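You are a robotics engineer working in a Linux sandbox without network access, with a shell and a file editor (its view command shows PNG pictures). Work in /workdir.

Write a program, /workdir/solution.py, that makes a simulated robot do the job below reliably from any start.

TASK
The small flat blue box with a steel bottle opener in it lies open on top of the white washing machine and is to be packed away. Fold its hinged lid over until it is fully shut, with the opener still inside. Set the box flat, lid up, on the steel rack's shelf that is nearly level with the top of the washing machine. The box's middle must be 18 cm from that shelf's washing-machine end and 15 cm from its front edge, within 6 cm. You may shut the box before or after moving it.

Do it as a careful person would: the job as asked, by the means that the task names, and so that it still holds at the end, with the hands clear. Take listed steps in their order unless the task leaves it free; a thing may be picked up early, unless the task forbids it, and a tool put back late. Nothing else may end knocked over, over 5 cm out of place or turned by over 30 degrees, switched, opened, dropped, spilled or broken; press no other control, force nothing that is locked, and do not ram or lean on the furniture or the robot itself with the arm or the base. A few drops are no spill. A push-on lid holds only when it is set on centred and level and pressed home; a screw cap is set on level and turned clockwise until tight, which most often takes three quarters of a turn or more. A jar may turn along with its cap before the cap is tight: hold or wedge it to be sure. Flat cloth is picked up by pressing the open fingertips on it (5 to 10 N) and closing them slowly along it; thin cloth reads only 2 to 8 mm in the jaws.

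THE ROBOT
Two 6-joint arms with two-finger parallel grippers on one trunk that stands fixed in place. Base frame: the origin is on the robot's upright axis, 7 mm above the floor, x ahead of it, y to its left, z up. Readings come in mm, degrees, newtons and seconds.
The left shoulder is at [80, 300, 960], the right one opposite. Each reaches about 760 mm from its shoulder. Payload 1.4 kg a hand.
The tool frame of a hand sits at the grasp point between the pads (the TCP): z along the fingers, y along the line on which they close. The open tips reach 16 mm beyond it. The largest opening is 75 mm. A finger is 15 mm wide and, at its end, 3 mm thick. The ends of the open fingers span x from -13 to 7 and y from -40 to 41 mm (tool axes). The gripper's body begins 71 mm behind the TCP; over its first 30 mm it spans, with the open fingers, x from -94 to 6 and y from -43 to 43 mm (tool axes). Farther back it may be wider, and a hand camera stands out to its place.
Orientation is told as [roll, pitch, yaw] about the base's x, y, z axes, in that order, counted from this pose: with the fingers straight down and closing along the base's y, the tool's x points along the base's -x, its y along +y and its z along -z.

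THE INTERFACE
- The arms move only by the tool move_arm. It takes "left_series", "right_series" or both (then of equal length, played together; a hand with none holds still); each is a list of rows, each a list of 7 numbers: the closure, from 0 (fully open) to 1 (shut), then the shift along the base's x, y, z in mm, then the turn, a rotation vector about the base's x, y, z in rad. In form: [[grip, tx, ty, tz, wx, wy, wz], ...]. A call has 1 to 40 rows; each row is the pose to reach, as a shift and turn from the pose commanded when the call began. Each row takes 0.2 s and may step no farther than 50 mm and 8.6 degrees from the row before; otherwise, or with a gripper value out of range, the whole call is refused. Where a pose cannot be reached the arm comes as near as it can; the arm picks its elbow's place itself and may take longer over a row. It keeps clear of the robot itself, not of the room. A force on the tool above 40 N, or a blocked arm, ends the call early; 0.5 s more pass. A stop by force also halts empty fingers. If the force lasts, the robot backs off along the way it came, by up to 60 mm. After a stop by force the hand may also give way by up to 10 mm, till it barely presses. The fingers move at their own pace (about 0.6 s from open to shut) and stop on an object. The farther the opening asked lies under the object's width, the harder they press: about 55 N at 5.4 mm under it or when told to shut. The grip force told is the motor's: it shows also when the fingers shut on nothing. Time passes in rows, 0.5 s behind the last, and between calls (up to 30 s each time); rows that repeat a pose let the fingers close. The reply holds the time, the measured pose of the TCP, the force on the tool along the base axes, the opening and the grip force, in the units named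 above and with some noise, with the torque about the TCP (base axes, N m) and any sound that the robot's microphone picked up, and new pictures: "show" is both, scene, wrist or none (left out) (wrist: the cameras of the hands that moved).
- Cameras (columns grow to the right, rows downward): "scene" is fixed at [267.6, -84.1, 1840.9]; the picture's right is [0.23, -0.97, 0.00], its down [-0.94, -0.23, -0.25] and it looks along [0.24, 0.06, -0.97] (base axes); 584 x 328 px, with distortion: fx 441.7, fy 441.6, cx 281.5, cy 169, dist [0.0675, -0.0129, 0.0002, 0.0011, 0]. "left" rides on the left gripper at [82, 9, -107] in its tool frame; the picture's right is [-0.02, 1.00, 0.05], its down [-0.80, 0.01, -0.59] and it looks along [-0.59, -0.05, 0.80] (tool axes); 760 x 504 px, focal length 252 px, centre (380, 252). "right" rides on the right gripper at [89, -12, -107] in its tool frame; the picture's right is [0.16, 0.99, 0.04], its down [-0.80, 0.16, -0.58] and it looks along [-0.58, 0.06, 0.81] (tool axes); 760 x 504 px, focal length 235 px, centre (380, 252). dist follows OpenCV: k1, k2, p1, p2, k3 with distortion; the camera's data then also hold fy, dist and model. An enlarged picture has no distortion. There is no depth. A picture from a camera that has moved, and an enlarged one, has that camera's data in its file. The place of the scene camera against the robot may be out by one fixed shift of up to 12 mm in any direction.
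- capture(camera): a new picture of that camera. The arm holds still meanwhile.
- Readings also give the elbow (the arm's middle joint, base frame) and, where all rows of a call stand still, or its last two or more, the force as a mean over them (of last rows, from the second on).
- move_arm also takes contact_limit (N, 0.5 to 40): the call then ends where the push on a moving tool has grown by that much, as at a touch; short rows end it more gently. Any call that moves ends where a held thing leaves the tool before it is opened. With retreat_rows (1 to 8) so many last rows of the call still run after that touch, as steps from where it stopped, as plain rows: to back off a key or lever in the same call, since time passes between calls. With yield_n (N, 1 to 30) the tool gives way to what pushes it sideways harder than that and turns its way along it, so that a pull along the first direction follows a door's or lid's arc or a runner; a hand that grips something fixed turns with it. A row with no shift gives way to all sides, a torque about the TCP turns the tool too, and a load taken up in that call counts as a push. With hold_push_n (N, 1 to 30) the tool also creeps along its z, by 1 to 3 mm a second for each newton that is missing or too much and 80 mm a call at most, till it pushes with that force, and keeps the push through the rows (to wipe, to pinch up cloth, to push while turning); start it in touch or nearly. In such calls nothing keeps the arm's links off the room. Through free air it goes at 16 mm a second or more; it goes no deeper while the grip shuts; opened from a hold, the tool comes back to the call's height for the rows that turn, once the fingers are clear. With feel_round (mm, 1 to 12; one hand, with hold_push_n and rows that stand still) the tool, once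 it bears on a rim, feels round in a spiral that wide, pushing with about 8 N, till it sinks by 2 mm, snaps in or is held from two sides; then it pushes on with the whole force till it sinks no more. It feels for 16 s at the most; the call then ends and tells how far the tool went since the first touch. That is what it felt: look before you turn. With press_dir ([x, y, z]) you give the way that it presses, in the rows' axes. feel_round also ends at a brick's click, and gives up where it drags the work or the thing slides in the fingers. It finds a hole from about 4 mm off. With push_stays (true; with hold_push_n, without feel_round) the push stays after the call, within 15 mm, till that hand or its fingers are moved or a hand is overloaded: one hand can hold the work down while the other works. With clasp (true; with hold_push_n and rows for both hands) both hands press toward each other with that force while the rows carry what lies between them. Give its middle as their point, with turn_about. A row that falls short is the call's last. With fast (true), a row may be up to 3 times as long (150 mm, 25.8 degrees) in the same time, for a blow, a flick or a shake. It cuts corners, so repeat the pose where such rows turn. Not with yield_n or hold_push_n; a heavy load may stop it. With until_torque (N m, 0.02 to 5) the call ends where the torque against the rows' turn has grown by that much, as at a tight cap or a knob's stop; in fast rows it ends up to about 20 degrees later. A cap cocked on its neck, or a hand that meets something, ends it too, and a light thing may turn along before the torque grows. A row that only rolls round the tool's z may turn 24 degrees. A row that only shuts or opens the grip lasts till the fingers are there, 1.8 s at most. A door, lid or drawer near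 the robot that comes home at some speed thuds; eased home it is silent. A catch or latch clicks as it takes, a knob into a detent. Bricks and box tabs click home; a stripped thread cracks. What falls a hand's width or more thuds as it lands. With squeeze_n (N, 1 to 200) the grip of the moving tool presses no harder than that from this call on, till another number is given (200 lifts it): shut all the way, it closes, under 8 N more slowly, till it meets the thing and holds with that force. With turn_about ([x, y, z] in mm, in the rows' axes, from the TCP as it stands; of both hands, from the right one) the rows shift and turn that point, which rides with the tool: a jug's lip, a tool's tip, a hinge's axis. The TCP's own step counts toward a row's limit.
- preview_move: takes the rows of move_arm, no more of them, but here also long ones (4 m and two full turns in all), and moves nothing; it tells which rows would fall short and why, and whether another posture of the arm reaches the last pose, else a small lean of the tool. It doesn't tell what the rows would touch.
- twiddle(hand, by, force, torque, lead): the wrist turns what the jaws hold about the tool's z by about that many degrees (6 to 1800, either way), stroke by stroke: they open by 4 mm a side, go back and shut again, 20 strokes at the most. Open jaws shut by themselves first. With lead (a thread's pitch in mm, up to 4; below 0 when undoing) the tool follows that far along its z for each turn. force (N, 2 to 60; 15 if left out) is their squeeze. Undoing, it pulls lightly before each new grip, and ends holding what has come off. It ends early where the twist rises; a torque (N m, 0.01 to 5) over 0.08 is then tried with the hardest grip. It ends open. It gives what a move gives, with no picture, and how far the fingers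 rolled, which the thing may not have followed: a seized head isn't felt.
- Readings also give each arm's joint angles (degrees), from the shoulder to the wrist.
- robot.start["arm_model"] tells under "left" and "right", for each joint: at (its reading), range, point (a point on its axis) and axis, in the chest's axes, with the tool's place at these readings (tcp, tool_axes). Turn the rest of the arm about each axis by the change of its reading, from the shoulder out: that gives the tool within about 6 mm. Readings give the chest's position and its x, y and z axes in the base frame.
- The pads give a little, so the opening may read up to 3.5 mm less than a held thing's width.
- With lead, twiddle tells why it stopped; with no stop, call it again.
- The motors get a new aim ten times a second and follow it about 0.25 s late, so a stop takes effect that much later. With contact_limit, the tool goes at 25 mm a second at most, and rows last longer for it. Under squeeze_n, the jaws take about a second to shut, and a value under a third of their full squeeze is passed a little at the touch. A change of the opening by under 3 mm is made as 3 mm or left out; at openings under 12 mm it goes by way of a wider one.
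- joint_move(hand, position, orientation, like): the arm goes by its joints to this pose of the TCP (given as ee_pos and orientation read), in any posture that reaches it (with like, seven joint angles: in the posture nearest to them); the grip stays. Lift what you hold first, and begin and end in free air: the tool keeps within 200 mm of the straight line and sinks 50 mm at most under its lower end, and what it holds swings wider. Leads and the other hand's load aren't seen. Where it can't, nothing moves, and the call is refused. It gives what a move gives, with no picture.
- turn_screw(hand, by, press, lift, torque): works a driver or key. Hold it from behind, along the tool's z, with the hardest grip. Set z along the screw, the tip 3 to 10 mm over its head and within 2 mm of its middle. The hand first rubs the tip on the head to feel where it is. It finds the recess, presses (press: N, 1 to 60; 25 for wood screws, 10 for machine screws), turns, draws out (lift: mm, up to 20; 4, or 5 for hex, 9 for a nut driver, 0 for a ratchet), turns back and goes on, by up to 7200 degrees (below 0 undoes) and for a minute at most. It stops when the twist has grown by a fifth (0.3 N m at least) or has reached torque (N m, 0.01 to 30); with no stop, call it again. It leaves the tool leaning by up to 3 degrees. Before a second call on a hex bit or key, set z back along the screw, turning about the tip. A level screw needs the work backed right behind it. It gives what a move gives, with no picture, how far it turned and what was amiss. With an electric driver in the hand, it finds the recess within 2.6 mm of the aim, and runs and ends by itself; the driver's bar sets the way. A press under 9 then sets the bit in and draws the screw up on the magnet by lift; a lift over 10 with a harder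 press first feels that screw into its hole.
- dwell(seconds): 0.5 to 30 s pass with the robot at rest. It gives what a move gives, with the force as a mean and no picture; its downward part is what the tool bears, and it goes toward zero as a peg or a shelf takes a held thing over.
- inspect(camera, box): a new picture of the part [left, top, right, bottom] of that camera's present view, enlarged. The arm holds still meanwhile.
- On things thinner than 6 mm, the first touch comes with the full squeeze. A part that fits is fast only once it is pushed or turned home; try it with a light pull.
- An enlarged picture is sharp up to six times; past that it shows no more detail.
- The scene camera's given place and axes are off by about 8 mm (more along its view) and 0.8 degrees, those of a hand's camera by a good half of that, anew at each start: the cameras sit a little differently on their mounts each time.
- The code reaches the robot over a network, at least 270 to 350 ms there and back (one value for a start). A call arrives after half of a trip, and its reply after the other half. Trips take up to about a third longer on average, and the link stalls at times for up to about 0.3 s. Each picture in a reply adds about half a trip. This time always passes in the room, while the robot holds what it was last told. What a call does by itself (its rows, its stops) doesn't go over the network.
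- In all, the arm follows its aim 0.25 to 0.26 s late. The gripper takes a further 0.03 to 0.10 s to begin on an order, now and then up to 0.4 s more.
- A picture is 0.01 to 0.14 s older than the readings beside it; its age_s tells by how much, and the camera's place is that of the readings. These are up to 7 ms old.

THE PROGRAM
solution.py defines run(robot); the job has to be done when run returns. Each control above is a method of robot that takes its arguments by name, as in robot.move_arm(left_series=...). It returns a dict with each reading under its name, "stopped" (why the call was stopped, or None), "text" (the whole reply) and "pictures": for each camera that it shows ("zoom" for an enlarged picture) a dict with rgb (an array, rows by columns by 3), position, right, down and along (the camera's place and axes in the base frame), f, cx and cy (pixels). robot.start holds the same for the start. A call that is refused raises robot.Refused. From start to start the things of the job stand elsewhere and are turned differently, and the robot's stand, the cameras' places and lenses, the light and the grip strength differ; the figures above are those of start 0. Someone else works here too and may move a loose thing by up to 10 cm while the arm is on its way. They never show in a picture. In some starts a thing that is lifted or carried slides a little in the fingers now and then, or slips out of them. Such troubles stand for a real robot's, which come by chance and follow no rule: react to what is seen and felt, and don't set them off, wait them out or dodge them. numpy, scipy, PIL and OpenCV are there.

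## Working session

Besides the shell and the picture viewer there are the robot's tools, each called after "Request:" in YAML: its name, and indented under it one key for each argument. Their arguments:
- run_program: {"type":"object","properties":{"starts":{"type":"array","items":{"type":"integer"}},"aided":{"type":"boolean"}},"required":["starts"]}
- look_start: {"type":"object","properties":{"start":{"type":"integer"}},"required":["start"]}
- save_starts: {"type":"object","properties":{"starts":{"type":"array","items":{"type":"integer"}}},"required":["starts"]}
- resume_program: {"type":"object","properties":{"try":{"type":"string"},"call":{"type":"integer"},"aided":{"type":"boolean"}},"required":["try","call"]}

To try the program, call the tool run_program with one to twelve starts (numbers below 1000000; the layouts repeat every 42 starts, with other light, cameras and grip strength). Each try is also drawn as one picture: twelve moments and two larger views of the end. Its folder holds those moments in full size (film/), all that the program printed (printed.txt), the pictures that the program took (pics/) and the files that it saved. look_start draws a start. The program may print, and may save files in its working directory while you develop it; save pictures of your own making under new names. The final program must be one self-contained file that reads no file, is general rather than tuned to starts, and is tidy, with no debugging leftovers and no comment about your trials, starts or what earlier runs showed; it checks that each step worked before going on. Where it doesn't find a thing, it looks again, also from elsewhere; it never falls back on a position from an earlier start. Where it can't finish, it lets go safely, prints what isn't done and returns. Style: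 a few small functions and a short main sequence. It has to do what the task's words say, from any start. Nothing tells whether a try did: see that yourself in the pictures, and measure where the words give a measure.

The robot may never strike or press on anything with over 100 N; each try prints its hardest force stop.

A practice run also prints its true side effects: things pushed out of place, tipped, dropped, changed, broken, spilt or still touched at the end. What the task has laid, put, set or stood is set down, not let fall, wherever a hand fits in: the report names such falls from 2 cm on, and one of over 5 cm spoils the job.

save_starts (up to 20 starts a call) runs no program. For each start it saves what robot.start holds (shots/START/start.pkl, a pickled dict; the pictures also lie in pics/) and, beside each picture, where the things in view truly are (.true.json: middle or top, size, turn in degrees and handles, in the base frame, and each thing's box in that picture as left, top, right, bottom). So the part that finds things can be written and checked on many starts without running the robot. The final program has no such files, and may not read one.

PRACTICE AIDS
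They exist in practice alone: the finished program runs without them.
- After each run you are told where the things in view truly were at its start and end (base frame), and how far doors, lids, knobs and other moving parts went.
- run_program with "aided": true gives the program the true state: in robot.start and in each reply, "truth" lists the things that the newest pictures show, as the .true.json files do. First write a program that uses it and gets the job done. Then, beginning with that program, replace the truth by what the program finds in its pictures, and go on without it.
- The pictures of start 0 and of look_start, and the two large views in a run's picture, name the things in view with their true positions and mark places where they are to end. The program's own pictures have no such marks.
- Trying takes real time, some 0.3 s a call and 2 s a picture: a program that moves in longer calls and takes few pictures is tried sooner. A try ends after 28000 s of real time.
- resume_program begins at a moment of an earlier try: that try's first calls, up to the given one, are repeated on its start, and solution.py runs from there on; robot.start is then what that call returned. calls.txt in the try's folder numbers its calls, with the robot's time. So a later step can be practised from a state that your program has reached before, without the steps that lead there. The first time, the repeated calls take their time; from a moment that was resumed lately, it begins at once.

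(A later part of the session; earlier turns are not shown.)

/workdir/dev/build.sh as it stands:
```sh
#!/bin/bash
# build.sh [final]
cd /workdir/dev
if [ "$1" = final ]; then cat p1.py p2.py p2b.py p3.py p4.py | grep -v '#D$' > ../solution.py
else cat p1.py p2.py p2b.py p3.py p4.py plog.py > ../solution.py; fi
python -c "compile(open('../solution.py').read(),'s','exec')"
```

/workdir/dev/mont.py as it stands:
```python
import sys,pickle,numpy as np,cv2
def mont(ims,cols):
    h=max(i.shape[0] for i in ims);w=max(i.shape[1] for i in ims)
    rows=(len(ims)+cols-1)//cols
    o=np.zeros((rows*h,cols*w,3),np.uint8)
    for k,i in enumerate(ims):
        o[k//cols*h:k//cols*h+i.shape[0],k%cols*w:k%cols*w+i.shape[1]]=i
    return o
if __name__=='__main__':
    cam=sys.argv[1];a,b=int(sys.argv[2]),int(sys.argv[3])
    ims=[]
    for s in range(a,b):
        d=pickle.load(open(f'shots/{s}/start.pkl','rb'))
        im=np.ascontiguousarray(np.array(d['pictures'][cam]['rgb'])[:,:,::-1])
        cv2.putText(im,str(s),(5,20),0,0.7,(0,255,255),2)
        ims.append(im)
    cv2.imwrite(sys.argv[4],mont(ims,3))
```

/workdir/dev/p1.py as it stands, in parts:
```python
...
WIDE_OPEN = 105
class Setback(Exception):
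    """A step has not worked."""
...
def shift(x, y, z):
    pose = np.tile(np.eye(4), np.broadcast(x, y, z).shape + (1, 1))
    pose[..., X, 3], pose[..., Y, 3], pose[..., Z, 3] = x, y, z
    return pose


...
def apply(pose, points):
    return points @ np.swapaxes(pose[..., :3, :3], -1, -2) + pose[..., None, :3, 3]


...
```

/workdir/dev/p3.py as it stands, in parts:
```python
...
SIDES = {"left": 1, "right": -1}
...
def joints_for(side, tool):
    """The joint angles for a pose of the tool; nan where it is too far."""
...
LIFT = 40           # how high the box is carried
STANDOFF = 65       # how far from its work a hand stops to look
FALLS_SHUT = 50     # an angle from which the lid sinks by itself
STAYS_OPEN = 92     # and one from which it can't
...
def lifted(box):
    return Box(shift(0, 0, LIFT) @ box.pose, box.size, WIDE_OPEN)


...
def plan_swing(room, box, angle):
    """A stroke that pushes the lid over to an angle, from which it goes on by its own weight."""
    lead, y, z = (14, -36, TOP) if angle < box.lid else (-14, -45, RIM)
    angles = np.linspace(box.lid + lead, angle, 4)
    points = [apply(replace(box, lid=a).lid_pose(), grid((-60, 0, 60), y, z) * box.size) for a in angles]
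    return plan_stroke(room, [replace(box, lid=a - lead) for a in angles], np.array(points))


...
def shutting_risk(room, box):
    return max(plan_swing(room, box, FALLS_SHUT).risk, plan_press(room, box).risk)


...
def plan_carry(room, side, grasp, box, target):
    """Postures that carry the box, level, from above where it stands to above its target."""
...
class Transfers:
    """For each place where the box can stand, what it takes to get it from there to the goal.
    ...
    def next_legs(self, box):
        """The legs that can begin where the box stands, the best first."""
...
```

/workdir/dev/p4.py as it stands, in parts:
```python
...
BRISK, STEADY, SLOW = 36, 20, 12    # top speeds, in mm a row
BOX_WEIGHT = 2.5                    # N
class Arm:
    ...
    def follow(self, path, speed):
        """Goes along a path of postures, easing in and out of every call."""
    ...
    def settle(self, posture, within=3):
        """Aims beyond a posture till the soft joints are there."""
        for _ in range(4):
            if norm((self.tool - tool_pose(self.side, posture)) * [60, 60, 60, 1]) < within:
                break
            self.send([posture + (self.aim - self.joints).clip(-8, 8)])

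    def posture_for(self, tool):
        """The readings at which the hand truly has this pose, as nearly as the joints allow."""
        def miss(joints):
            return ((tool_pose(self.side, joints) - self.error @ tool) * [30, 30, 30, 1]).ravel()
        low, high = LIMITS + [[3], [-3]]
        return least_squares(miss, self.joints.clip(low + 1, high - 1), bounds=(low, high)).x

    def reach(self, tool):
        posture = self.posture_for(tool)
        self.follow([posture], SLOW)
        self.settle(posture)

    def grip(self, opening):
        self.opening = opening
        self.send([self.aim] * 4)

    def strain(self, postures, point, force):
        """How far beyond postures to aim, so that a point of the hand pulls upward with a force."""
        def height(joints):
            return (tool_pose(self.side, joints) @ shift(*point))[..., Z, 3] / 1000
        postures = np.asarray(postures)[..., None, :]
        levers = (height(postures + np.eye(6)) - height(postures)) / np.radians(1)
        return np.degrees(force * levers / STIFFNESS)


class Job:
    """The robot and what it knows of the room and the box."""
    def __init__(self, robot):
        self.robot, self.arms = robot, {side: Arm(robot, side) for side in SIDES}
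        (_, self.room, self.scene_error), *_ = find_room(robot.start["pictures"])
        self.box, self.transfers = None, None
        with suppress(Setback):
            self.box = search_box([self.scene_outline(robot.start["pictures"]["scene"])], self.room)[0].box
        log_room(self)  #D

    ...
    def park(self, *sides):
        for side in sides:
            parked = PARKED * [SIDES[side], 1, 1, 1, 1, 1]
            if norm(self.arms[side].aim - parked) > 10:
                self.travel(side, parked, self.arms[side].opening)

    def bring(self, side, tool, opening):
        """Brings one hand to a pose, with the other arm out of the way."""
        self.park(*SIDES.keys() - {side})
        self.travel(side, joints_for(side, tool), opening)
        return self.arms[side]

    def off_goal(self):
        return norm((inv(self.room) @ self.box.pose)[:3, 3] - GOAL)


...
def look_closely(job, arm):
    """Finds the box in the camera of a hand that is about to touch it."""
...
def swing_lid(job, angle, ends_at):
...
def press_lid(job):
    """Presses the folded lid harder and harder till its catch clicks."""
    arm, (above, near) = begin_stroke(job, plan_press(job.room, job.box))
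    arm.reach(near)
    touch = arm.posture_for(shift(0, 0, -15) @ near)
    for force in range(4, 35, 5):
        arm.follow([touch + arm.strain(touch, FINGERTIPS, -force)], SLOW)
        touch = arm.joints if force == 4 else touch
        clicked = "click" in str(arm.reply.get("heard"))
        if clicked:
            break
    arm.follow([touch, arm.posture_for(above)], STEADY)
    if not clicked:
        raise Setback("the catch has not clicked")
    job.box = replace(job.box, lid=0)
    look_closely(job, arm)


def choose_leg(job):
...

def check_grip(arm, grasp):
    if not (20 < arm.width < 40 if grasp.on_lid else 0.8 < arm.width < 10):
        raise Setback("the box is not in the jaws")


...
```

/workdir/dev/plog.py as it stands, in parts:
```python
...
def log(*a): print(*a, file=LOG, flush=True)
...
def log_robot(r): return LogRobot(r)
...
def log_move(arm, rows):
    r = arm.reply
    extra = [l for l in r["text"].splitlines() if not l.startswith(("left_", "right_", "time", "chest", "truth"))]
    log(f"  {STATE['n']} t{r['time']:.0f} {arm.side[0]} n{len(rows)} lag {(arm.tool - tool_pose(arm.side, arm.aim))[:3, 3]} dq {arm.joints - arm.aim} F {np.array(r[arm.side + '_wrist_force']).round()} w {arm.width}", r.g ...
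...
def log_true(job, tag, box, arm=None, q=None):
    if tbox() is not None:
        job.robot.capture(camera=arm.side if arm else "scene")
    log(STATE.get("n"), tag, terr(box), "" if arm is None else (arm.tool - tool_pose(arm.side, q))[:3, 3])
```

```bash
cd /workdir/dev && python - <<'EOF'
import re
s=open('p4.py').read()
i=s.index('def check_grip(arm, grasp):')
s=s[:i]+'''def holds(arm, grasp):
    return 20 < arm.width < 40 if grasp.on_lid else 0.8 < arm.width < 10


def check_grip(arm, grasp):
    if not holds(arm, grasp):
        raise Setback("the box is not in the jaws")


def convey(job, arm, leg):
    """Grips the box, carries it to the leg's target and lowers it till it stands.
    Where the arm is stopped on the way, it puts the box back."""
    grasp, start = leg.grasp, replace(job.box, lid=WIDE_OPEN)
    held = inv(grasp.tool(start)) @ start.pose
    middle = apply(held, np.array([0, 25, 50]))[0]
    misread = arm.posture_for(grasp.tool(job.box)) - joints_for(leg.side, grasp.tool(job.box))
    path = plan_carry(job.room, leg.side, grasp, start, leg.target) + misread
    aims = path + arm.strain(path, middle, BOX_WEIGHT)
    log("misread", misread.round(1))  #D
    arm.grip(0)
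    check_grip(arm, grasp)
    log_true(job, "gripped", job.box)  #D
    try:
        arm.follow([arm.posture_for(grasp.tool(start)), aims[0]], SLOW)
        arm.settle(path[0], 6)
        check_grip(arm, grasp)
        log_true(job, "lifted", lifted(job.box), arm, path[0])  #D
        arm.follow(aims[2:], STEADY)
        log_true(job, "over", lifted(leg.target), arm, path[-1])  #D
        check_grip(arm, grasp)
        job.box = leg.target
    except Setback:
        arm.grip(0)
        job.box = replace(start, pose=shift(0, 0, -LIFT) @ arm.tool @ held)
        check_grip(arm, grasp)
        arm.follow(aims[norm(path - arm.joints, axis=1).argmin()::-1], STEADY)
        job.box = start
    down = joints_for(leg.side, grasp.tool(job.box)) + misread
    arm.follow([down + arm.strain(down, middle, -1)], SLOW)
    log_true(job, "down", job.box, arm, down)  #D
    arm.error = arm.tool @ inv(grasp.tool(job.box))


def carry_box(job):
    """Takes the box one leg of its way."""
    leg = choose_leg(job)
    arm = job.bring(leg.side, leg.grasp.tool(job.box, STANDOFF), leg.grasp.opening)
    for back in (STANDOFF / 2, 0):
        look_closely(job, arm)
        arm.reach(leg.grasp.tool(job.box, back))
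    try:
        convey(job, arm, leg)
    finally:
        arm.let_go(leg.grasp.opening)
    look_closely(job, arm)


def move_box(job):
    """Does the next thing that gets the box nearer to its place."""
    job.transfers = job.transfers or Transfers(job.room, job.box.size)

    def cost(box):
        return min([leg.cost for leg in job.transfers.next_legs(box)], default=99)

    if job.box.lid < STAYS_OPEN:
        risk = plan_swing(job.room, job.box, WIDE_OPEN).risk
        if risk < 1 and cost(replace(job.box, lid=WIDE_OPEN)) + risk + 0.1 < cost(job.box):
            return swing_lid(job, WIDE_OPEN, WIDE_OPEN)
    carry_box(job)


def next_step(job):
    """The step to take next, and what is left to do; None when the job is done."""
    if job.off_goal() > 35 or job.box.lid > FALLS_SHUT and shutting_risk(job.room, job.box) >= 1.5:
        return move_box
    if job.box.lid > FALLS_SHUT:
        return fold_lid
    return None if job.latched else press_lid


def fold_lid(job):
    swing_lid(job, FALLS_SHUT, 2)


def run(robot):
    robot = log_robot(robot)  #D
    job, step = Job(robot), find_box
    for _ in range(24):
        try:
            step(job)
            step = next_step(job)
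        except Setback as setback:
            print(f"Looking again: {setback}.")
            log("SETBACK", setback)  #D
            step = find_box
        if not step:
            break
    with suppress(Setback):
        job.park(*SIDES)
    print("Not done" if step else "Done")
'''
s=s.replace('''    def strain(self, postures''','''    def let_go(self, opening):
        """Relaxes, opens and draws straight back."""
        self.follow([self.joints], SLOW)
        self.grip(opening)
        tool = inv(self.error) @ self.tool
        self.follow([self.posture_for(tool @ shift(0, 0, -back)) for back in (STANDOFF / 2, STANDOFF)], SLOW)

    def strain(self, postures''')
s=s.replace("self.box, self.transfers = None, None","self.box, self.transfers, self.latched = None, None, False")
s=s.replace('''    job.box = replace(job.box, lid=0)
''','''    job.box, job.latched = replace(job.box, lid=0), True
''')
open('p4.py','w').write(s)
s=open('plog.py').read()
s=s.replace('''if not l.startswith(("left_", "right_", "time", "chest", "truth"))]''','''if not l.startswith(("left_", "right_", "time", "chest", "truth", "left joints", "right joints"))]''')
open('plog.py','w').write(s)
EOF
./build.sh; cat tr.py geo.py | head -80; cat ../runs/014_start5/printed.txt; head -5 ../runs/014_start5/calls.txt | cut -c1-200
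```

```text
import json,sys,pickle,glob,numpy as np
def truth(s):
    T={}
    for c in ['scene','left','right']:
        for t in json.load(open(f'/workdir/shots/{s}/pics/000_{c}.true.json'))['things']: T[t['name']]=t
    return T
def start(s): return pickle.load(open(f'/workdir/shots/{s}/start.pkl','rb'))
if __name__=='__main__':
  names=set()
  for s in sorted(int(p.split('/')[1]) for p in glob.glob('shots/*')):
    T=truth(s);names|=set(T)
    b=T['lunch box'];l=T['lunch box lid']
    d=start(s)
    dl=T.get('washing machine program dial',{})
    if not dl: print(s,'no dial',b['centre'],b['yaw']);continue
    a=np.arctan2(dl['axis'][1],dl['axis'][0]);R=np.array([[np.cos(a),np.sin(a),0],[-np.sin(a),np.cos(a),0],[0,0,1]])
    f=lambda p:(R@(np.array(p)-dl['pivot'])).round().astype(int).tolist()
    print(s,np.int_(b['centre']),int(b['size'][0]),int(b['yaw']),'lid',int(l['now']),'room',round(np.degrees(a)),'box',f(b['centre']),round((b['yaw']-np.degrees(a)+180)%360-180),'rob',f([0,0,0]),'ee',int(d['left_ee_pos'][0]),int(d['right_ee_pos'][0]),'gl',f(T['glasses case']['centre'])[:2] if 'glasses case' in T else '')
  print(names)
  print([t for t in truth(9).values() if 'centre' not in t])
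import numpy as np,cv2
from tr import *
def rz(a): return np.array([[np.cos(a),-np.sin(a),0],[np.sin(a),np.cos(a),0],[0,0,1]])
KEYS=[('washing machine program dial','pivot'),('washing machine soap drawer','centre'),('washing machine power button','centre'),('washing machine start button','centre'),('blue hot box upper catch','pivot'),('hire rack lower shelf','top'),('washing machine door','centre'),('tumble dryer water tank','centre')]
REF={}
def marks(T): return {n:np.array(T[n][k]) for n,k in KEYS if n in T}
def fit(M):
    ns=[n for n in M if n in REF];A=np.array([REF[n] for n in ns]);B=np.array([M[n] for n in ns])
    a=A-A.mean(0);b=B-B.mean(0)
    y=np.arctan2((a[:,0]*b[:,1]-a[:,1]*b[:,0]).sum(),(a[:,:2]*b[:,:2]).sum())
    return B.mean(0)-rz(y)@A.mean(0),y
def _init():
    acc={}
    for s in range(60):
        T=truth(s);d=T['washing machine program dial'];a=np.arctan2(d['axis'][1],d['axis'][0])
        for n,p in marks(T).items(): acc.setdefault(n,[]).append(rz(-a)@(p-d['pivot']))
    for n in acc: REF[n]=np.mean(acc[n],0)
_init()
_c={}
def room(s):
    s%=42
    if s not in _c:
        M=marks(truth(s))
        if s<18: M.update(marks(truth(s+42)))
        _c[s]=fit(M)
    return _c[s]
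def proj(c,P):
    d=P-c['position'];z=d@c['along'];x=d@c['right']/z;y=d@c['down']/z
    if c.get('dist') is not None:
        k1,k2,p1,p2,k3=c['dist'];r=np.minimum(x*x+y*y,2);g=1+k1*r+k2*r*r
        x,y=x*g+2*p1*x*y+p2*(r+2*x*x),y*g+p1*(r+2*y*y)+2*p2*x*y
    u=np.stack([c['cx']+c['f']*x,c['cy']+c.get('fy',c['f'])*y],-1);u[z<10]=-1e4
    return u
if __name__=='__main__':
    print({k:v.round(1) for k,v in REF.items()})
    from mont import mont
    S=[start(s) for s in range(60)]
    G=[]
    for d in S:
        g=cv2.cvtColor(d['pictures']['scene']['rgb'],cv2.COLOR_RGB2GRAY).astype(np.float32);G.append(g/np.percentile(g,90)*220)
    def plane(P):
        st=[]
        for s in range(60):
            o,a=room(s);u=proj(S[s]['pictures']['scene'],P@rz(a).T+o).astype(np.float32)
            st.append(cv2.remap(G[s],u[...,0],u[...,1],1,borderValue=float('nan')))
        return np.nan_to_num(np.nanmedian(st,0)).clip(0,255).astype(np.uint8)
    X,Y=np.meshgrid(np.arange(800,-200,-2.),np.arange(900,-500,-2.),indexing='ij')
    ims=[]
    for z in (74,4,480,540):
        im=cv2.cvtColor(plane(np.stack([X,Y,X*0+z],-1)),cv2.COLOR_GRAY2BGR)
        for x in range(-100,800,100): cv2.putText(im,str(x),(0,(800-x)//2),0,.4,(0,255,255));im[(800-x)//2,::6]=(0,255,255)
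        for y in range(-400,900,100): cv2.putText(im,str(y),((900-y)//2,10),0,.4,(0,255,255));im[::6,(900-y)//2]=(0,255,255)
        ims.append(im)
    cv2.imwrite('m1.png',mont(ims,2))
Done
1 19.6 s move_arm
2 27.6 s move_arm
3 27.9 s capture
4 28.5 s inspect
5 37.0 s move_arm
```

Request:
run_program:
  starts: [0,1,2,3,4,6]
  aided: true

```text
start 0: the program ran to its end; ended at 731 s after 179 calls; force stops 0; side effects: none; picture: runs/015_start0/film.png
truly, at the start (base frame, mm): lunch box middle [574.0, -211.0, 864.0], turned 25.0 degrees; lunch box lid middle [544.0, -146.0, 961.0], turned to 75.0 degrees (shut 0.0, open 105.0); washing machine program dial middle [418.0, -389.0, 769.0], turned to 0.0 degrees (shut 0.0, open 315.0); washing machine soap drawer middle [504.0, -206.0, 762.0], slid to 0.0 (shut 0.0, open 200.0); bottle opener middle [587.0, -238.0, 849.0], turned 25.0 degrees; washing machine power button middle [431.0, -544.0, 753.0], slid to -0.0 (shut 0.0, open 2.0); washing machine start button middle [434.0, -649.0, 753.0], slid to -0.0 (shut 0.0, open 2.0); glasses case middle [698.0, -554.0, 863.0], turned -71.0 degrees; blue hot box upper catch middle [350.0, 136.0, 508.0], turned to -0.0 degrees (shut 0.0, open 90.0)
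truly, at the end (base frame, mm): lunch box middle [574.0, -211.0, 864.0], turned 25.0 degrees; lunch box lid middle [529.0, -112.0, 949.0], turned to 105.0 degrees (shut 0.0, open 105.0); washing machine power button middle [431.0, -544.0, 753.0], slid to -0.0 (shut 0.0, open 2.0); washing machine program dial middle [418.0, -389.0, 769.0], turned to 0.0 degrees (shut 0.0, open 315.0)
truly, parts that move: lunch box lid turns from 0 (shut) to 105 (open) degrees: 75 at the start, 75 to 105 on the way, 105 at the end; washing machine program dial turns from 0 (shut) to 315 (open) degrees: 0 at the start, 0 to 0 on the way, 0 at the end; washing machine soap drawer slides from 0 (shut) to 200 (open) mm: 0 at the start, 0 to 0 on the way, 0 at the end; washing machine power button slides from 0 (shut) to 2 (open) mm: -0 at the start, -0 to -0 on the way, -0 at the end; washing machine start button slides from 0 (shut) to 2 (open) mm: -0 at the start, -0 to -0 on the way, -0 at the end; blue hot box upper catch turns from 0 (shut) to 90 (open) degrees: -0 at the start, -0 to -0 on the way, -0 at the end
Looking again: the box is not in view.
Looking again: the box is not in view.
Looking again: the box is not in view.
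Looking again: the box is not in view.
Looking again: the box is not in view.
Looking again: the box is not in view.
Looking again: the box is not in view.
Looking again: the box is not in view.
Looking again: the box is not in view.
Looking again: the box is not in view.
Looking again: the box is not in view.
Not done

start 1: the program ran to its end; ended at 200 s after 69 calls; force stops 0; side effects: none; picture: runs/015_start1/film.png
truly, at the start (base frame, mm): lunch box middle [544.0, 274.0, 873.0], turned -6.0 degrees; lunch box lid middle [558.0, 394.0, 968.0], turned to 105.0 degrees (shut 0.0, open 105.0); washing machine power button middle [622.0, -60.0, 760.0], slid to -0.0 (shut 0.0, open 2.0); washing machine program dial middle [509.0, 47.0, 776.0], turned to 0.0 degrees (shut 0.0, open 315.0); blue hot box upper catch middle [109.0, 394.0, 515.0], turned to -0.0 degrees (shut 0.0, open 90.0)
truly, at the end (base frame, mm): lunch box middle [286.0, 584.0, 803.0], turned 43.0 degrees; lunch box lid middle [288.0, 582.0, 852.0], turned to -0.0 degrees (shut 0.0, open 105.0); bottle opener middle [307.0, 562.0, 786.0], turned 42.0 degrees
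truly, parts that move: lunch box lid turns from 0 (shut) to 105 (open) degrees: 105 at the start, -0 to 105 on the way, -0 at the end; washing machine power button slides from 0 (shut) to 2 (open) mm: -0 at the start, -0 to -0 on the way, -0 at the end; washing machine program dial turns from 0 (shut) to 315 (open) degrees: 0 at the start, 0 to 0 on the way, 0 at the end; blue hot box upper catch turns from 0 (shut) to 90 (open) degrees: -0 at the start, -0 to -0 on the way, -0 at the end; washing machine start button slides from 0 (shut) to 2 (open) mm: -0 at the start, -0 to -0 on the way, -0 at the end; washing machine soap drawer slides from 0 (shut) to 200 (open) mm: 0 at the start, 0 to 0 on the way, 0 at the end
Done

start 2: the program crashed; ended at 91 s after 21 calls; force stops 0; side effects: none; picture: runs/015_start2/film.png
truly, at the start (base frame, mm): lunch box middle [595.0, -302.0, 871.0], turned -144.0 degrees; lunch box lid middle [642.0, -365.0, 978.0], turned to 75.1 degrees (shut 0.0, open 105.0); washing machine soap drawer middle [439.0, -261.0, 768.0], slid to 0.0 (shut 0.0, open 200.0); washing machine program dial middle [334.0, -434.0, 775.0], turned to 0.0 degrees (shut 0.0, open 315.0); bottle opener middle [577.0, -278.0, 855.0], turned -144.0 degrees; blue hot box upper catch middle [323.0, 96.0, 514.0], turned to -0.0 degrees (shut 0.0, open 90.0)
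truly, at the end (base frame, mm): lunch box middle [595.0, -302.0, 871.0], turned -144.0 degrees; hire rack lower shelf top [751.0, 852.0, 779.0], turned -95.0 degrees; lunch box lid middle [642.0, -365.0, 978.0], turned to 75.1 degrees (shut 0.0, open 105.0); bottle opener middle [577.0, -278.0, 855.0], turned -144.0 degrees; washing machine program dial middle [334.0, -434.0, 775.0], turned to 0.0 degrees (shut 0.0, open 315.0); washing machine soap drawer middle [439.0, -261.0, 768.0], slid to 0.0 (shut 0.0, open 200.0); washing machine power button middle [329.0, -589.0, 759.0], slid to -0.0 (shut 0.0, open 2.0); glasses case middle [793.0, -706.0, 869.0], turned -51.0 degrees; washing machine start button middle [321.0, -694.0, 759.0], slid to -0.0 (shut 0.0, open 2.0)
truly, parts that move: lunch box lid turns from 0 (shut) to 105 (open) degrees: 75.1 at the start, 75.1 to 75.1 on the way, 75.1 at the end; washing machine soap drawer slides from 0 (shut) to 200 (open) mm: 0 at the start, 0 to 0 on the way, 0 at the end; washing machine program dial turns from 0 (shut) to 315 (open) degrees: 0 at the start, 0 to 0 on the way, 0 at the end; blue hot box upper catch turns from 0 (shut) to 90 (open) degrees: -0 at the start, -0 to -0 on the way, -0 at the end; washing machine power button slides from 0 (shut) to 2 (open) mm: -0 at the start, -0 to -0 on the way, -0 at the end; washing machine start button slides from 0 (shut) to 2 (open) mm: -0 at the start, -0 to -0 on the way, -0 at the end; tumble dryer water tank slides from 0 (shut) to 200 (open) mm: 0 at the start, 0 to 0 on the way, 0 at the end
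Traceback (most recent call last):
  File "solution.py", line 987, in run
    step(job)
    ~~~~^^^^^
  File "solution.py", line 966, in move_box
    carry_box(job)
    ~~~~~~~~~^^^^^
  File "solution.py", line 949, in carry_box
    convey(job, arm, leg)
    ~~~~~~^^^^^^^^^^^^^^^
  File "solution.py", line 914, in convey
    path = plan_carry(job.room, leg.side, grasp, start, leg.target) + misread
           ~~~~~~~~~~^^^^^^^^^^^^^^^^^^^^^^^^^^^^^^^^^^^^^^^^^^^^^^
  File "solution.py", line 615, in plan_carry
    return carried(find_route(*ends, risk_of, [130, 100, 40, 30]))[1]
                   ~~~~~~~~~~^^^^^^^^^^^^^^^^^^^^^^^^^^^^^^^^^^^^
  File "solution.py", line 593, in find_route
    path = along(shortest_way(np.r_[ends, nodes], risk_of, spread), np.linspace(0, 1, 40), spread)
                 ~~~~~~~~~~~~^^^^^^^^^^^^^^^^^^^^^^^^^^^^^^^^^^^^^
  File "solution.py", line 567, in shortest_way
    chain.append(after[chain[-1]])
                 ~~~~~^^^^^^^^^^^
IndexError: index -9999 is out of bounds for axis 0 with size 2

start 3: the program ran to its end; ended at 1313 s after 292 calls; force stops 1, the hardest at 40 N; side effects: opener tipped; staff lunch box tipped; staff lunch box was dropped, not set down; staff lunch box doesn't lie flat; picture: runs/015_start3/film.png
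truly, at the start (base frame, mm): lunch box middle [714.0, -164.0, 875.0], turned 152.0 degrees; lunch box lid middle [679.0, -232.0, 978.0], turned to 75.1 degrees (shut 0.0, open 105.0); washing machine program dial middle [456.0, -286.0, 779.0], turned to 0.0 degrees (shut 0.0, open 315.0); washing machine power button middle [452.0, -441.0, 763.0], slid to -0.0 (shut 0.0, open 2.0); washing machine soap drawer middle [562.0, -113.0, 772.0], slid to 0.0 (shut 0.0, open 200.0); washing machine start button middle [444.0, -546.0, 763.0], slid to -0.0 (shut 0.0, open 2.0); bottle opener middle [727.0, -138.0, 859.0], turned 152.0 degrees; blue hot box upper catch middle [446.0, 244.0, 518.0], turned to -0.0 degrees (shut 0.0, open 90.0); washing machine door middle [464.0, -293.0, 445.0], turned to 0.0 degrees (shut 0.0, open 130.0)
truly, at the end (base frame, mm): lunch box middle [337.0, 178.0, 71.0], turned -17.0 degrees; lunch box lid middle [322.0, 129.0, 81.0], turned to 3.4 degrees (shut 0.0, open 105.0)
truly, parts that move: lunch box lid turns from 0 (shut) to 105 (open) degrees: 75.1 at the start, 3.4 to 105 on the way, 3.4 at the end; washing machine program dial turns from 0 (shut) to 315 (open) degrees: 0 at the start, 0 to 0 on the way, 0 at the end; washing machine power button slides from 0 (shut) to 2 (open) mm: -0 at the start, -0 to -0 on the way, -0 at the end; washing machine soap drawer slides from 0 (shut) to 200 (open) mm: 0 at the start, 0 to 0 on the way, 0 at the end; washing machine start button slides from 0 (shut) to 2 (open) mm: -0 at the start, -0 to -0 on the way, -0 at the end; blue hot box upper catch turns from 0 (shut) to 90 (open) degrees: -0 at the start, -0 to -0 on the way, -0 at the end; washing machine door turns from 0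 (shut) to 130 (open) degrees: 0 at the start, 0 to 0 on the way, 0 at the end; tumble dryer water tank slides from 0 (shut) to 200 (open) mm: 0 at the start, 0 to 0 on the way, 0 at the end
Looking again: the box is not in view.
Looking again: the box is not in view.
Looking again: the box is not in view.
Looking again: the left arm stopped short (stopped in row 27 (left hand): the force on the tool passed its limit at 40 N (the readings are from after the stop); the commanded pose is now the measured one).
Looking again: the box is not in view.
Looking again: the box is not in view.
Looking again: the box is not in view.
Looking again: the box is not to be found.
Looking again: the box is not to be found.
Looking again: the box is not to be found.
Looking again: the box is not to be found.
Looking again: the box is not to be found.
Looking again: the box is not to be found.
Looking again: the box is not to be found.
Looking again: the box is not to be found.
Looking again: the box is not to be found.
Looking again: the box is not to be found.
Not done

start 4: the program ran to its end; ended at 2388 s after 461 calls; force stops 1, the hardest at 40 N; side effects: none; picture: runs/015_start4/film.png
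truly, at the start (base frame, mm): lunch box middle [597.0, -207.0, 862.0], turned -76.0 degrees; lunch box lid middle [667.0, -189.0, 961.0], turned to 75.0 degrees (shut 0.0, open 105.0); washing machine program dial middle [485.0, -340.0, 768.0], turned to 0.0 degrees (shut 0.0, open 315.0); bottle opener middle [568.0, -215.0, 847.0], turned -76.0 degrees; washing machine power button middle [498.0, -495.0, 752.0], slid to -0.0 (shut 0.0, open 2.0); washing machine soap drawer middle [571.0, -157.0, 761.0], slid to 0.0 (shut 0.0, open 200.0); washing machine start button middle [501.0, -600.0, 752.0], slid to -0.0 (shut 0.0, open 2.0); blue hot box upper catch middle [416.0, 185.0, 506.0], turned to -0.0 degrees (shut 0.0, open 90.0)
truly, at the end (base frame, mm): lunch box middle [588.0, -180.0, 862.0], turned -56.0 degrees; lunch box lid middle [586.0, -181.0, 910.0], turned to 2.6 degrees (shut 0.0, open 105.0)
truly, parts that move: lunch box lid turns from 0 (shut) to 105 (open) degrees: 75 at the start, 2.6 to 105 on the way, 2.6 at the end; washing machine program dial turns from 0 (shut) to 315 (open) degrees: 0 at the start, 0 to 0 on the way, 0 at the end; washing machine power button slides from 0 (shut) to 2 (open) mm: -0 at the start, -0 to -0 on the way, -0 at the end; washing machine soap drawer slides from 0 (shut) to 200 (open) mm: 0 at the start, 0 to 0 on the way, 0 at the end; washing machine start button slides from 0 (shut) to 2 (open) mm: -0 at the start, -0 to -0 on the way, -0 at the end; blue hot box upper catch turns from 0 (shut) to 90 (open) degrees: -0 at the start, -0 to -0 on the way, -0 at the end; tumble dryer water tank slides from 0 (shut) to 200 (open) mm: 0 at the start, 0 to 0 on the way, 0 at the end
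Looking again: the box is not as it was.
Looking again: the box is not to be found.
Looking again: the box is not to be found.
Looking again: the box is not to be found.
Looking again: the box is not to be found.
Looking again: the box is not to be found.
Looking again: the box is not to be found.
Looking again: the box is not to be found.
Looking again: the box is not to be found.
Looking again: the box is not to be found.
Looking again: the box is not to be found.
Looking again: the box is not to be found.
Looking again: the box is not to be found.
Looking again: the box is not to be found.
Looking again: the box is not to be found.
Looking again: the box is not to be found.
Looking again: the box is not to be found.
Looking again: the box is not to be found.
Looking again: the box is not to be found.
Looking again: the box is not to be found.
Looking again: the box is not to be found.
Looking again: the box is not to be found.
Not done

start 6: the program ran to its end; ended at 1766 s after 357 calls; force stops 0; side effects: staff lunch box was dropped, not set down; picture: runs/015_start6/film.png
truly, at the start (base frame, mm): lunch box middle [566.0, 249.0, 870.0], turned -129.0 degrees; lunch box lid middle [623.0, 203.0, 969.0], turned to 75.0 degrees (shut 0.0, open 105.0); washing machine program dial middle [553.0, 59.0, 775.0], turned to 0.0 degrees (shut 0.0, open 315.0)
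truly, at the end (base frame, mm): lunch box middle [821.0, -696.0, 20.0], turned -100.0 degrees; lunch box lid middle [820.0, -696.0, 68.0], turned to 2.6 degrees (shut 0.0, open 105.0)
truly, parts that move: lunch box lid turns from 0 (shut) to 105 (open) degrees: 75 at the start, 2.6 to 105 on the way, 2.6 at the end; washing machine program dial turns from 0 (shut) to 315 (open) degrees: 0 at the start, 0 to 0 on the way, 0 at the end; washing machine soap drawer slides from 0 (shut) to 200 (open) mm: 0 at the start, 0 to 0 on the way, 0 at the end; washing machine power button slides from 0 (shut) to 2 (open) mm: -0 at the start, -0 to -0 on the way, -0 at the end
Looking again: the box is not as it was.
Looking again: the box is not to be found.
Looking again: the box is not to be found.
Looking again: the box is not to be found.
Looking again: the box is not to be found.
Looking again: the box is not to be found.
Looking again: the box is not to be found.
Looking again: the box is not to be found.
Looking again: the box is not to be found.
Looking again: the box is not to be found.
Looking again: the box is not to be found.
Looking again: the box is not to be found.
Looking again: the box is not to be found.
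Looking again: the box is not to be found.
Looking again: the box is not to be found.
Looking again: the box is not to be found.
Looking again: the box is not to be found.
Looking again: the box is not to be found.
Looking again: the box is not to be found.
Looking again: the box is not to be found.
Looking again: the box is not to be found.
Looking again: the box is not to be found.
Not done
```

```bash
cd /workdir/runs; echo == 0; grep -v '^  ' 015_start0/log.txt | head -12 | cut -c1-220; echo == 2;  grep -v '^  ' 015_start2/log.txt | head -12 | cut -c1-220; echo == 4; grep -v '^  ' 015_start4/log.txt | head -22 | cut -c1-220; echo == 6; grep -v '^  ' 015_start6/log.txt | head -22 | cut -c1-220
```

```text
== 0
room [472.2 -21.3 770.7   1.8] box (array([  96.3, -201.8,   69.8,   23.1]), 'ERR [ 0.7 -9.  -2.5 -0.1] size -0.4 lid -0.2 tilt 0')
4 scene [  96.9 -201.9   70.    23. ] size 1.002 lid 75 match 0.89 stray 0.00 rot [-0.1 -0.1 -0. ] sh [ 0.9 -0.9  0.4] ERR [ 1.2 -9.2 -2.3 -0.2] size 0.2 lid 0.5 tilt 0
7 afar [  94.3 -198.6   72.1   22.9] size 1.000 lid 75 match 0.89 stray 0.00 rot [-0.1 -0.1  0. ] sh [ 2.9 -3.9  0.7] ERR [-1.5 -5.9 -0.2 -0.4] size 0.0 lid 0.5 tilt 0
11 close [  98.7 -190.7   70.7   22.6] size 1.000 lid 75 match 0.54 stray 0.00 rot [-2.3 -0.2  1.6] sh [  2.8  -1.8 -10. ] ERR [ 2.7  2.1 -1.6 -0.6] size -0.0 lid 0.4 tilt 0
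15 close [ 100.1 -187.4   69.4   22.6] size 1.000 lid 106 match 0.62 stray 0.00 rot [-2.  -1.1  1.1] sh [ 7.3 -4.  -3.9] ERR [ 4.   5.4 -3.  -0.6] size -0.0 lid 0.7 tilt 0
LEG right wall [-55 -64  28] 2.15 [150. 165.   0. -15.] q [ -5.2  30.4 100.4  10.  -25.1 -17.7]
17 close [ 103.9 -188.7   69.9   24.3] size 1.000 lid 105 match 0.81 stray 0.00 rot [-2.8 -0.8  0.3] sh [ 2.7 -4.  -1.3] ERR [ 7.8  4.2 -2.4  1.1] size -0.0 lid 0.0 tilt 0
SETBACK the box is not in view
24 scene [  99.  -202.4   70.    23.1] size 1.007 lid 105 match 0.92 stray 0.00 rot [-0.   0.1  0. ] sh [-0.9 -0.3 -0.2] ERR [ 3.3 -9.6 -2.3 -0.1] size 0.7 lid 0.4 tilt 0
27 afar [  95.4 -198.9   72.4   23.1] size 1.004 lid 105 match 0.75 stray 0.00 rot [-0.1 -0.   0. ] sh [ 2.1 -3.6  0. ] ERR [-0.3 -6.2  0.1 -0.1] size 0.4 lid 0.4 tilt 0
LEG right wall [-55 -64  28] 2.09 [150. 165.   0. -15.] q [ -7.   29.8 100.4  11.5 -26.5 -19.6]
32 close [ 103.2 -192.1   72.7   24.1] size 1.004 lid 105 match 0.78 stray 0.00 rot [-2.9 -0.8  0.9] sh [ 3.1  3.  -5.1] ERR [7.2 0.9 0.4 0.8] size 0.4 lid -0.3 tilt 0
== 2
room [426.2 -66.8 779.1  -4.8] box (array([ 188.8, -221.4,   70.5, -140.7]), 'ERR [ 1.  -1.2  1.6 -1.5] size -1.3 lid 1.2 tilt 0')
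4 scene [ 184.8 -220.7   70.6 -139.7] size 1.082 lid 76 match 0.90 stray 0.00 rot [-0.2 -0.1 -0. ] sh [ 1.1 -1.9  2.5] ERR [-3.  -0.1  1.7 -0.4] size -1.1 lid 1.2 tilt 0
7 afar [ 183.6 -225.8   73.8 -139.6] size 1.086 lid 75 match 0.85 stray 0.00 rot [ 0.1 -0.1  0. ] sh [ 2.6  3.  -0.2] ERR [-4.6 -5.   4.9 -0.4] size -0.7 lid 0.2 tilt 0
LEG right lid [ 70 -35  57] 2.46 [150. 165.   0. 150.] q [-22.1  18.2  96.6  10.6 -45.2 -43. ]
12 close [ 183.1 -228.1   74.9 -138.8] size 1.087 lid 75 match 0.88 stray 0.01 rot [-2.1 -3.8  0.5] sh [ 7.7 -5.1 13.3] ERR [-5.3 -7.3  6.   0.5] size -0.7 lid 0.0 tilt 0
16 close [ 182.6 -227.7   76.  -138.4] size 1.087 lid 75 match 0.95 stray 0.00 rot [-2.  -4.   0.7] sh [ 7.2 -2.8 11.8] ERR [-5.7 -6.9  7.1  0.9] size -0.7 lid 0.3 tilt 0
== 4
room [543.7  39.2 772.5   2.3] box (array([  51.5, -246.9,   69.9,  -77.6]), 'ERR [7.9 1.5 1.7 0.6] size -0.3 lid -0.2 tilt 0')
4 scene [  -4.2 -263.7   70.3  -78.6] size 1.057 lid 102 match 0.47 stray 0.02 rot [ 0. -0.  0.] sh [0.5 1.  0.4] ERR [-47.2 -17.5   2.1  -0.3] size 4.3 lid 27.0 tilt 0
7 afar [  53.2 -255.8   69.6  -77.4] size 1.015 lid 75 match 0.74 stray 0.00 rot [ 0.3  0.1 -0. ] sh [-1.3  9.   2.3] ERR [ 9.9 -7.3  1.4  0.9] size 0.0 lid 0.4 tilt 0
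12 close [  47.6 -247.6   69.1  -79.3] size 1.015 lid 75 match 0.61 stray 0.00 rot [-0.7  1.4 -1.5] sh [-10.7   0.4  -4.7] ERR [ 4.   0.7  0.9 -1. ] size 0.0 lid 0.1 tilt 0
16 close [  40.8 -242.6   68.5  -78.1] size 1.015 lid 106 match 0.35 stray 0.00 rot [-1.4 -1.1  0.2] sh [ 0.5 -2.7 -2.2] ERR [-3.   5.4  0.3  0.2] size -0.0 lid 1.0 tilt 0
LEG right wall [-99. -25.  28.] 3.09 [ 70. 115.   0. -30.] q [25.1 32.3 98.1  5.6 12.7  2.9]
18 close [  48.6 -245.6   69.1  -78.2] size 1.015 lid 106 match 0.82 stray 0.00 rot [ 0.   1.4 -0.4] sh [ 2.5 -3.2 -1.6] ERR [-2.1  0.7  0.9  0. ] size -0.0 lid 0.9 tilt 0
21 close [  52.4 -247.8   69.5  -78.5] size 1.015 lid 106 match 0.76 stray 0.00 rot [-0.3  1.5 -0.6] sh [-0.1 -3.6 -2. ] ERR [ 1.7 -1.3  1.3 -0.2] size -0.0 lid 0.5 tilt 0
misread [-0.4  1.  -2.3  2.9 -0.2  0.3]
25 gripped ERR [3.7 1.7 0.3 1.8] size -0.0 lid 0.5 tilt 0 
28 lifted ERR [7.7 2.7 4.3 1.8] size -0.0 lid 0.0 tilt 1 [-2.6 -0.6 -1. ]
35 down ERR [-2.3 -7.3 -3.7 -1.2] size -0.0 lid 49.4 tilt 5 [0.7 9.3 1.3]
39 close [  16.8 -230.6   70.   -78.6] size 1.015 lid 103 match 0.20 stray 0.03 rot [ 6.4 -3.8  1.1] sh [-18.2  20.2  10.3] ERR [-16.5 -12.6   1.8 -19.4] size 0.0 lid 47.1 tilt 0
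SETBACK the box is not as it was
43 scene [  45.  -217.1   70.2  -58. ] size 1.025 lid 1 match 0.75 stray 0.10 rot [-0.1 -0.  -0. ] sh [ 0.5 -1.2  0. ] ERR [9.2 4.1 2.1 0.2] size 1.0 lid -1.3 tilt 0
46 afar [  50.6 -224.5   70.5  -58.2] size 1.018 lid 2 match 0.80 stray 0.06 rot [0.2 0.2 0. ] sh [-5.4  5.3  2.6] ERR [15.1 -3.2  2.4  0.1] size 0.3 lid -0.7 tilt 0
48 afar [  50.5 -224.8   70.9  -58.2] size 1.018 lid 2 match 0.77 stray 0.06 rot [0.2 0.2 0. ] sh [-5.3  5.6  2.5] ERR [15.  -3.4  2.7  0.1] size 0.4 lid -0.9 tilt 0
53 afar [  46.5 -217.7   71.2  -58.2] size 1.021 lid 2 match 0.78 stray 0.05 rot [-0.  0.  0.] sh [-1.  -1.1  0.4] ERR [10.7  3.5  3.   0.1] size 0.7 lid -0.7 tilt 0
55 afar [  43.4 -220.9   70.3  -58. ] size 1.022 lid 2 match 0.84 stray 0.06 rot [ 0.1 -0.1 -0. ] sh [1.9 2.4 0.5] ERR [7.8 0.2 2.1 0.3] size 0.8 lid -0.6 tilt 0
59 afar [  45.4 -220.    70.8  -58.1] size 1.024 lid 1 match 0.68 stray 0.06 rot [ 0. -0.  0.] sh [0.1 1.7 1. ] ERR [9.7 1.1 2.6 0.1] size 0.9 lid -1.9 tilt 0
SETBACK the box is not to be found
63 scene [  45.  -217.1   70.3  -58. ] size 1.025 lid 1 match 0.75 stray 0.10 rot [-0.1 -0.   0. ] sh [ 0.5 -1.2  0.1] ERR [9.1 4.1 2.1 0.3] size 1.0 lid -1.4 tilt 0
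== 6
room [288.5 353.3 779.4  50.9] box (array([  90.5, -265.1,   69.9,  179.8]), 'ERR [-14.6   7.5   0.7  -0.2] size -0.8 lid -0.3 tilt 0')
4 scene [  90.1 -265.9   70.   179.9] size 1.015 lid 75 match 0.88 stray 0.00 rot [0.1 0.  0. ] sh [-0.1  1.4  0.5] ERR [-14.3   6.8   0.8  -0.1] size -0.5 lid 0.5 tilt 0
7 afar [  95.3 -277.2   70.7 -179.6] size 1.013 lid 76 match 0.76 stray 0.00 rot [0.1 0.4 0. ] sh [-12.6   4.1   1.8] ERR [-2.2  3.7  1.5  0.4] size -0.6 lid 0.7 tilt 0
9 close [  98.6 -284.2   71.7 -178.6] size 1.013 lid 75 match 0.76 stray 0.00 rot [-6.1  0.4 -1.4] sh [  7.2 -25.8 -10. ] ERR [5.2 1.8 2.5 1.3] size -0.6 lid 0.1 tilt 0
13 close [  98.2 -287.7   72.4 -178.6] size 1.014 lid 105 match 0.49 stray 0.00 rot [-5.5  1.  -1.1] sh [  1.8 -23.3 -16.1] ERR [ 7.7 -0.7  3.2  1.3] size -0.6 lid -0.4 tilt 0
LEG left wall [99.  5. 28.] 2.82 [  75. -195.   70.  -90.] q [-14.2  21.7 111.6   2.5  11.7  21.6]
19 close [  73.3 -273.8   71.9 -178.8] size 1.014 lid 105 match 0.18 stray 0.00 rot [-0.6  3.6 -4.8] sh [-28.  -20.4 -12.3] ERR [-273.7  933.7  852.7  -27.9] size -0.6 lid 102.0 tilt 0
SETBACK the box is not as it was
29 afar [-141.7  -49.2   -0.1 -155.8] size 1.027 lid 105 match 0.35 stray 0.00 rot [ 0.2  0.1 -0. ] sh [-0.7  1.1 -1.3] ERR [-583.6  908.3  780.7   -4.8] size 0.7 lid 102.3 tilt 0
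SETBACK the box is not to be found
45 afar [-142.4  -46.5   -0.  -152.9] size 1.028 lid 105 match 0.35 stray 0.00 rot [0.1 0.1 0. ] sh [-0.6  0.8 -1. ] ERR [-586.1  909.5  780.7   -1.9] size 0.8 lid 102.4 tilt 0
SETBACK the box is not to be found
61 afar [-141.8  -48.1   -0.  -154.9] size 1.028 lid 105 match 0.36 stray 0.00 rot [ 0.1  0.1 -0. ] sh [-0.6  0.9 -1.1] ERR [-584.5  908.9  780.7   -3.9] size 0.8 lid 102.4 tilt 0
SETBACK the box is not to be found
77 afar [-142.3  -47.5   -0.  -153.3] size 1.028 lid 105 match 0.35 stray 0.00 rot [0.1 0.1 0. ] sh [-0.6  0.8 -1. ] ERR [-585.3  908.9  780.7   -2.4] size 0.8 lid 102.4 tilt 0
SETBACK the box is not to be found
93 afar [-141.4  -47.7   -0.  -154.9] size 1.028 lid 105 match 0.35 stray 0.00 rot [ 0.1  0.1 -0. ] sh [-0.6  0.8 -1. ] ERR [-584.5  909.5  780.7   -4. ] size 0.8 lid 102.4 tilt 0
SETBACK the box is not to be found
109 afar [-155.9  -56.    -0.1 -148.3] size 1.027 lid 105 match 0.35 stray 0.00 rot [ 0.2  0.1 -0.1] sh [-1.1  1.2 -1.6] ERR [-587.3  893.   780.7    2.6] size 0.7 lid 102.3 tilt 0
SETBACK the box is not to be found
125 afar [-140.7  -48.1   -0.1 -152. ] size 1.026 lid 105 match 0.34 stray 0.00 rot [0.2 0.1 0. ] sh [-0.8  1.4 -1.6] ERR [-583.9  909.7  780.7   -1. ] size 0.6 lid 102.3 tilt 0
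SETBACK the box is not to be found
```

```bash
cd /workdir/runs; sed -n 8,24p 015_start6/log.txt | cut -c1-200; ls 015_start6/pics | head -20; echo; sed -n 26,44p 015_start4/log.txt | cut -c1-330; cat ../dev/show.py
```

```text
  8 t53 r n14 lag [-1.5  0.9  4.6] dq [ 0.1 -0.6 -0.1  1.  -0.5  0.5] F [ -8. -12.   1.] w 0.0   
9 close [  98.6 -284.2   71.7 -178.6] size 1.013 lid 75 match 0.76 stray 0.00 rot [-6.1  0.4 -1.4] sh [  7.2 -25.8 -10. ] ERR [5.2 1.8 2.5 1.3] size -0.6 lid 0.1 tilt 0
  10 t56 r n6 lag [-2.3  2.2  6.3] dq [ 0.3 -0.7  0.5 -0.9 -0.2  0.2] F [-2. -2.  1.] w 0.0   
  11 t57 r n1 lag [-1.7  2.   7.9] dq [ 0.2 -0.5 -0.4  0.2 -0.1  0.4] F [ -8. -13.   0.] w 0.0   
  12 t60 r n13 lag [ -1.3   2.3 -11.8] dq [ 0.3  1.1 -0.4  0.5  0.3  0.3] F [ 3.  5. -0.] w 0.0   
13 close [  98.2 -287.7   72.4 -178.6] size 1.014 lid 105 match 0.49 stray 0.00 rot [-5.5  1.  -1.1] sh [  1.8 -23.3 -16.1] ERR [ 7.7 -0.7  3.2  1.3] size -0.6 lid -0.4 tilt 0
LEG left wall [99.  5. 28.] 2.82 [  75. -195.   70.  -90.] q [-14.2  21.7 111.6   2.5  11.7  21.6]
  14 t68 r n28 lag [ 2.8  2.5 -6.7] dq [ 0.3  1.  -0.1 -0.6  0.5 -0.3] F [ 1.  1. -0.] w 0.0 thud  ['heard: thud']
  15 t74 r n28 lag [ 2.3 -1.1 -3.2] dq [ 0.2  0.6 -0.1 -0.4  0.3 -0.3] F [ 6. -4.  3.] w 0.0   
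  16 t81 r n28 lag [ 0.3 -2.7  0.2] dq [ 0.3  0.2 -0.2 -0.4  0.1 -0.1] F [ 0. -5.  1.] w 0.0   
  17 t89 l n37 lag [-0.4  1.  -1.4] dq [ 3.3 -0.   0.   0.3  2.8 -0.2] F [-1. -1.  0.] w 44.0   
  18 t98 l n37 lag [-0.1 -1.3  5.4] dq [-0.  -0.7 -0.1  0.2  0.3 -0.1] F [-1. -1.  2.] w 44.0   
19 close [  73.3 -273.8   71.9 -178.8] size 1.014 lid 105 match 0.18 stray 0.00 rot [-0.6  3.6 -4.8] sh [-28.  -20.4 -12.3] ERR [-273.7  933.7  852.7  -27.9] size -0.6 lid 102.0 tilt 0
SETBACK the box is not as it was
  20 t107 l n36 lag [-0.  -1.7  3.8] dq [-8.8  0.1 -0.4 -0.3 -8.2  0.1] F [0. 1. 3.] w 44.0   
  21 t115 l n36 lag [0.  2.8 2.1] dq [-0.1 -0.1 -0.4 -0.2  0.1  0.2] F [1. 1. 1.] w 44.0   
  23 t122 r n29 lag [-2.7  0.2 -0.3] dq [-0.  -0.5  0.6 -0.   0.2 -0.3] F [-5.  2. -3.] w 0.0   
000_left.json
000_left.png
000_right.json
000_right.png
000_scene.json
000_scene.png
005_scene.json
005_scene.png
006_zoom.json
006_zoom.png
011_right.json
011_right.png
014_right.json
014_right.png
019_right.json
019_right.png
030_left.json
030_left.png
035_scene.json
035_scene.png

  24 t105 r n4 lag [-4.  -0.3  1.6] dq [ 0.1 -0.6  0.4  0.8 -0.1 -0.4] F [-5. -2.  0.] w 2.6   
25 gripped ERR [3.7 1.7 0.3 1.8] size -0.0 lid 0.5 tilt 0 
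  26 t108 r n10 lag [-15.7  -0.9 -32.5] dq [ 0.   2.1  1.3  2.2 -1.6  1. ] F [-0.  0. -6.] w 2.6   
  27 t109 r n1 lag [-17.2  -1.  -34.4] dq [ 0.   2.1  1.2  3.  -1.7  1. ] F [ 1.  0. -4.] w 2.6   
28 lifted ERR [7.7 2.7 4.3 1.8] size -0.0 lid 0.0 tilt 1 [-2.6 -0.6 -1. ]
  29 t117 r n33 lag [-21.  -13.9 -23.8] dq [-0.4  0.4  1.9  4.  -0.5  0.9] F [-4. -5. -4.] w 2.6   
  30 t121 r n33 lag [-109.  -228.2   39.4] dq [ -8.7 -41.2  53.2  14.3   5.   -0.6] F [-2. -3.  1.] w 2.6  stopped in row 15 (right hand): the force on the tool passed its limit at 40 N (the readings are from after the stop); the commanded pose is now the measured one ['stops so far: 1, the hardest at 40 N', 'stopped in row 15 (
  31 t123 r n4 lag [ 1.6  1.3 -0.3] dq [ 0.   0.1  0.  -0.5 -0.1 -0.3] F [-1. -1.  1.] w 2.6   ['stops so far: 1, the hardest at 40 N']
  32 t130 r n30 lag [-14.2   6.3 -28.2] dq [ 0.3  3.9  0.2  1.  -3.5  0.6] F [ 3.  3. -3.] w 2.6   ['stops so far: 1, the hardest at 40 N']
  33 t137 r n30 lag [-13.5  11.3 -25.3] dq [ 0.6  0.4  4.2 -3.  -3.7 -0.7] F [-5. -3. -3.] w 2.6   ['stops so far: 1, the hardest at 40 N']
  34 t140 r n11 lag [4.7 8.8 7.8] dq [ 0.8 -0.9  1.5 -4.  -0.1 -2.3] F [1. 1. 4.] w 2.6   ['stops so far: 1, the hardest at 40 N']
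35 down ERR [-2.3 -7.3 -3.7 -1.2] size -0.0 lid 49.4 tilt 5 [0.7 9.3 1.3]
  36 t142 r n5 lag [3.6 5.1 1.2] dq [ 0.3  0.   0.9 -2.9 -0.5 -1.4] F [-0. -0.  3.] w 2.6   ['stops so far: 1, the hardest at 40 N']
  37 t145 r n4 lag [3.6 3.8 1.2] dq [ 0.3  0.   0.9 -2.8 -0.1 -1.5] F [-1. -0.  0.] w 44.2   ['stops so far: 1, the hardest at 40 N']
  38 t148 r n10 lag [ 6.3 14.  -7.2] dq [ 0.6  1.5  1.3 -5.7 -2.  -1.8] F [4. 2. 0.] w 44.2   ['stops so far: 1, the hardest at 40 N']
39 close [  16.8 -230.6   70.   -78.6] size 1.015 lid 103 match 0.20 stray 0.03 rot [ 6.4 -3.8  1.1] sh [-18.2  20.2  10.3] ERR [-16.5 -12.6   1.8 -19.4] size 0.0 lid 47.1 tilt 0
SETBACK the box is not as it was
  40 t155 r n26 lag [ 7.3 11.7 -3.2] dq [ 1.4 -2.3  4.8 -6.  -1.5 -0.5] F [ 4. -2.  1.] w 44.2   ['stops so far: 1, the hardest at 40 N']
  41 t161 r n26 lag [ 2.4 10.4 -2. ] dq [-1.3 -5.8  5.  -2.7 -2.5 -2.4] F [ 1. -2.  1.] w 44.2   ['stops so far: 1, the hardest at 40 N']
import cv2,glob,sys
from mont import mont
run=sys.argv[1];cols=int(sys.argv[2]);w=int(sys.argv[3]);ims=[]
for pat in sys.argv[4:]:
    for f in sorted(glob.glob(f'/workdir/runs/{run}/{pat}' if '/' in pat else f'/workdir/runs/{run}/pics/{pat}*.png')):
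        im=cv2.imread(f);im=cv2.resize(im,(w,int(im.shape[0]*w/im.shape[1])),interpolation=cv2.INTER_AREA)
        cv2.putText(im,f.split('/')[3][4:]+' '+f.split('/')[-1][:-4],(3,14),0,.5,(0,255,255));ims.append(im)
cv2.imwrite('/workdir/dev/m1.png',mont(ims,cols))
```

```bash
cd /workdir/dev; ls ../runs/015_start6/film; python show.py 015_start6 3 500 005_scene 011_right 014_right 019_right 030_left 035_scene; sed -n 12,16p ../runs/015_start6/calls.txt
```

```text
00_0s.png
01_68s.png
02_122s.png
03_272s.png
04_422s.png
05_623s.png
06_788s.png
07_953s.png
08_1117s.png
09_1365s.png
10_1531s.png
11_1766s.png
12 60.2 s move_arm
13 60.5 s capture
14 67.9 s move_arm
15 74.3 s move_arm
16 80.7 s move_arm
```

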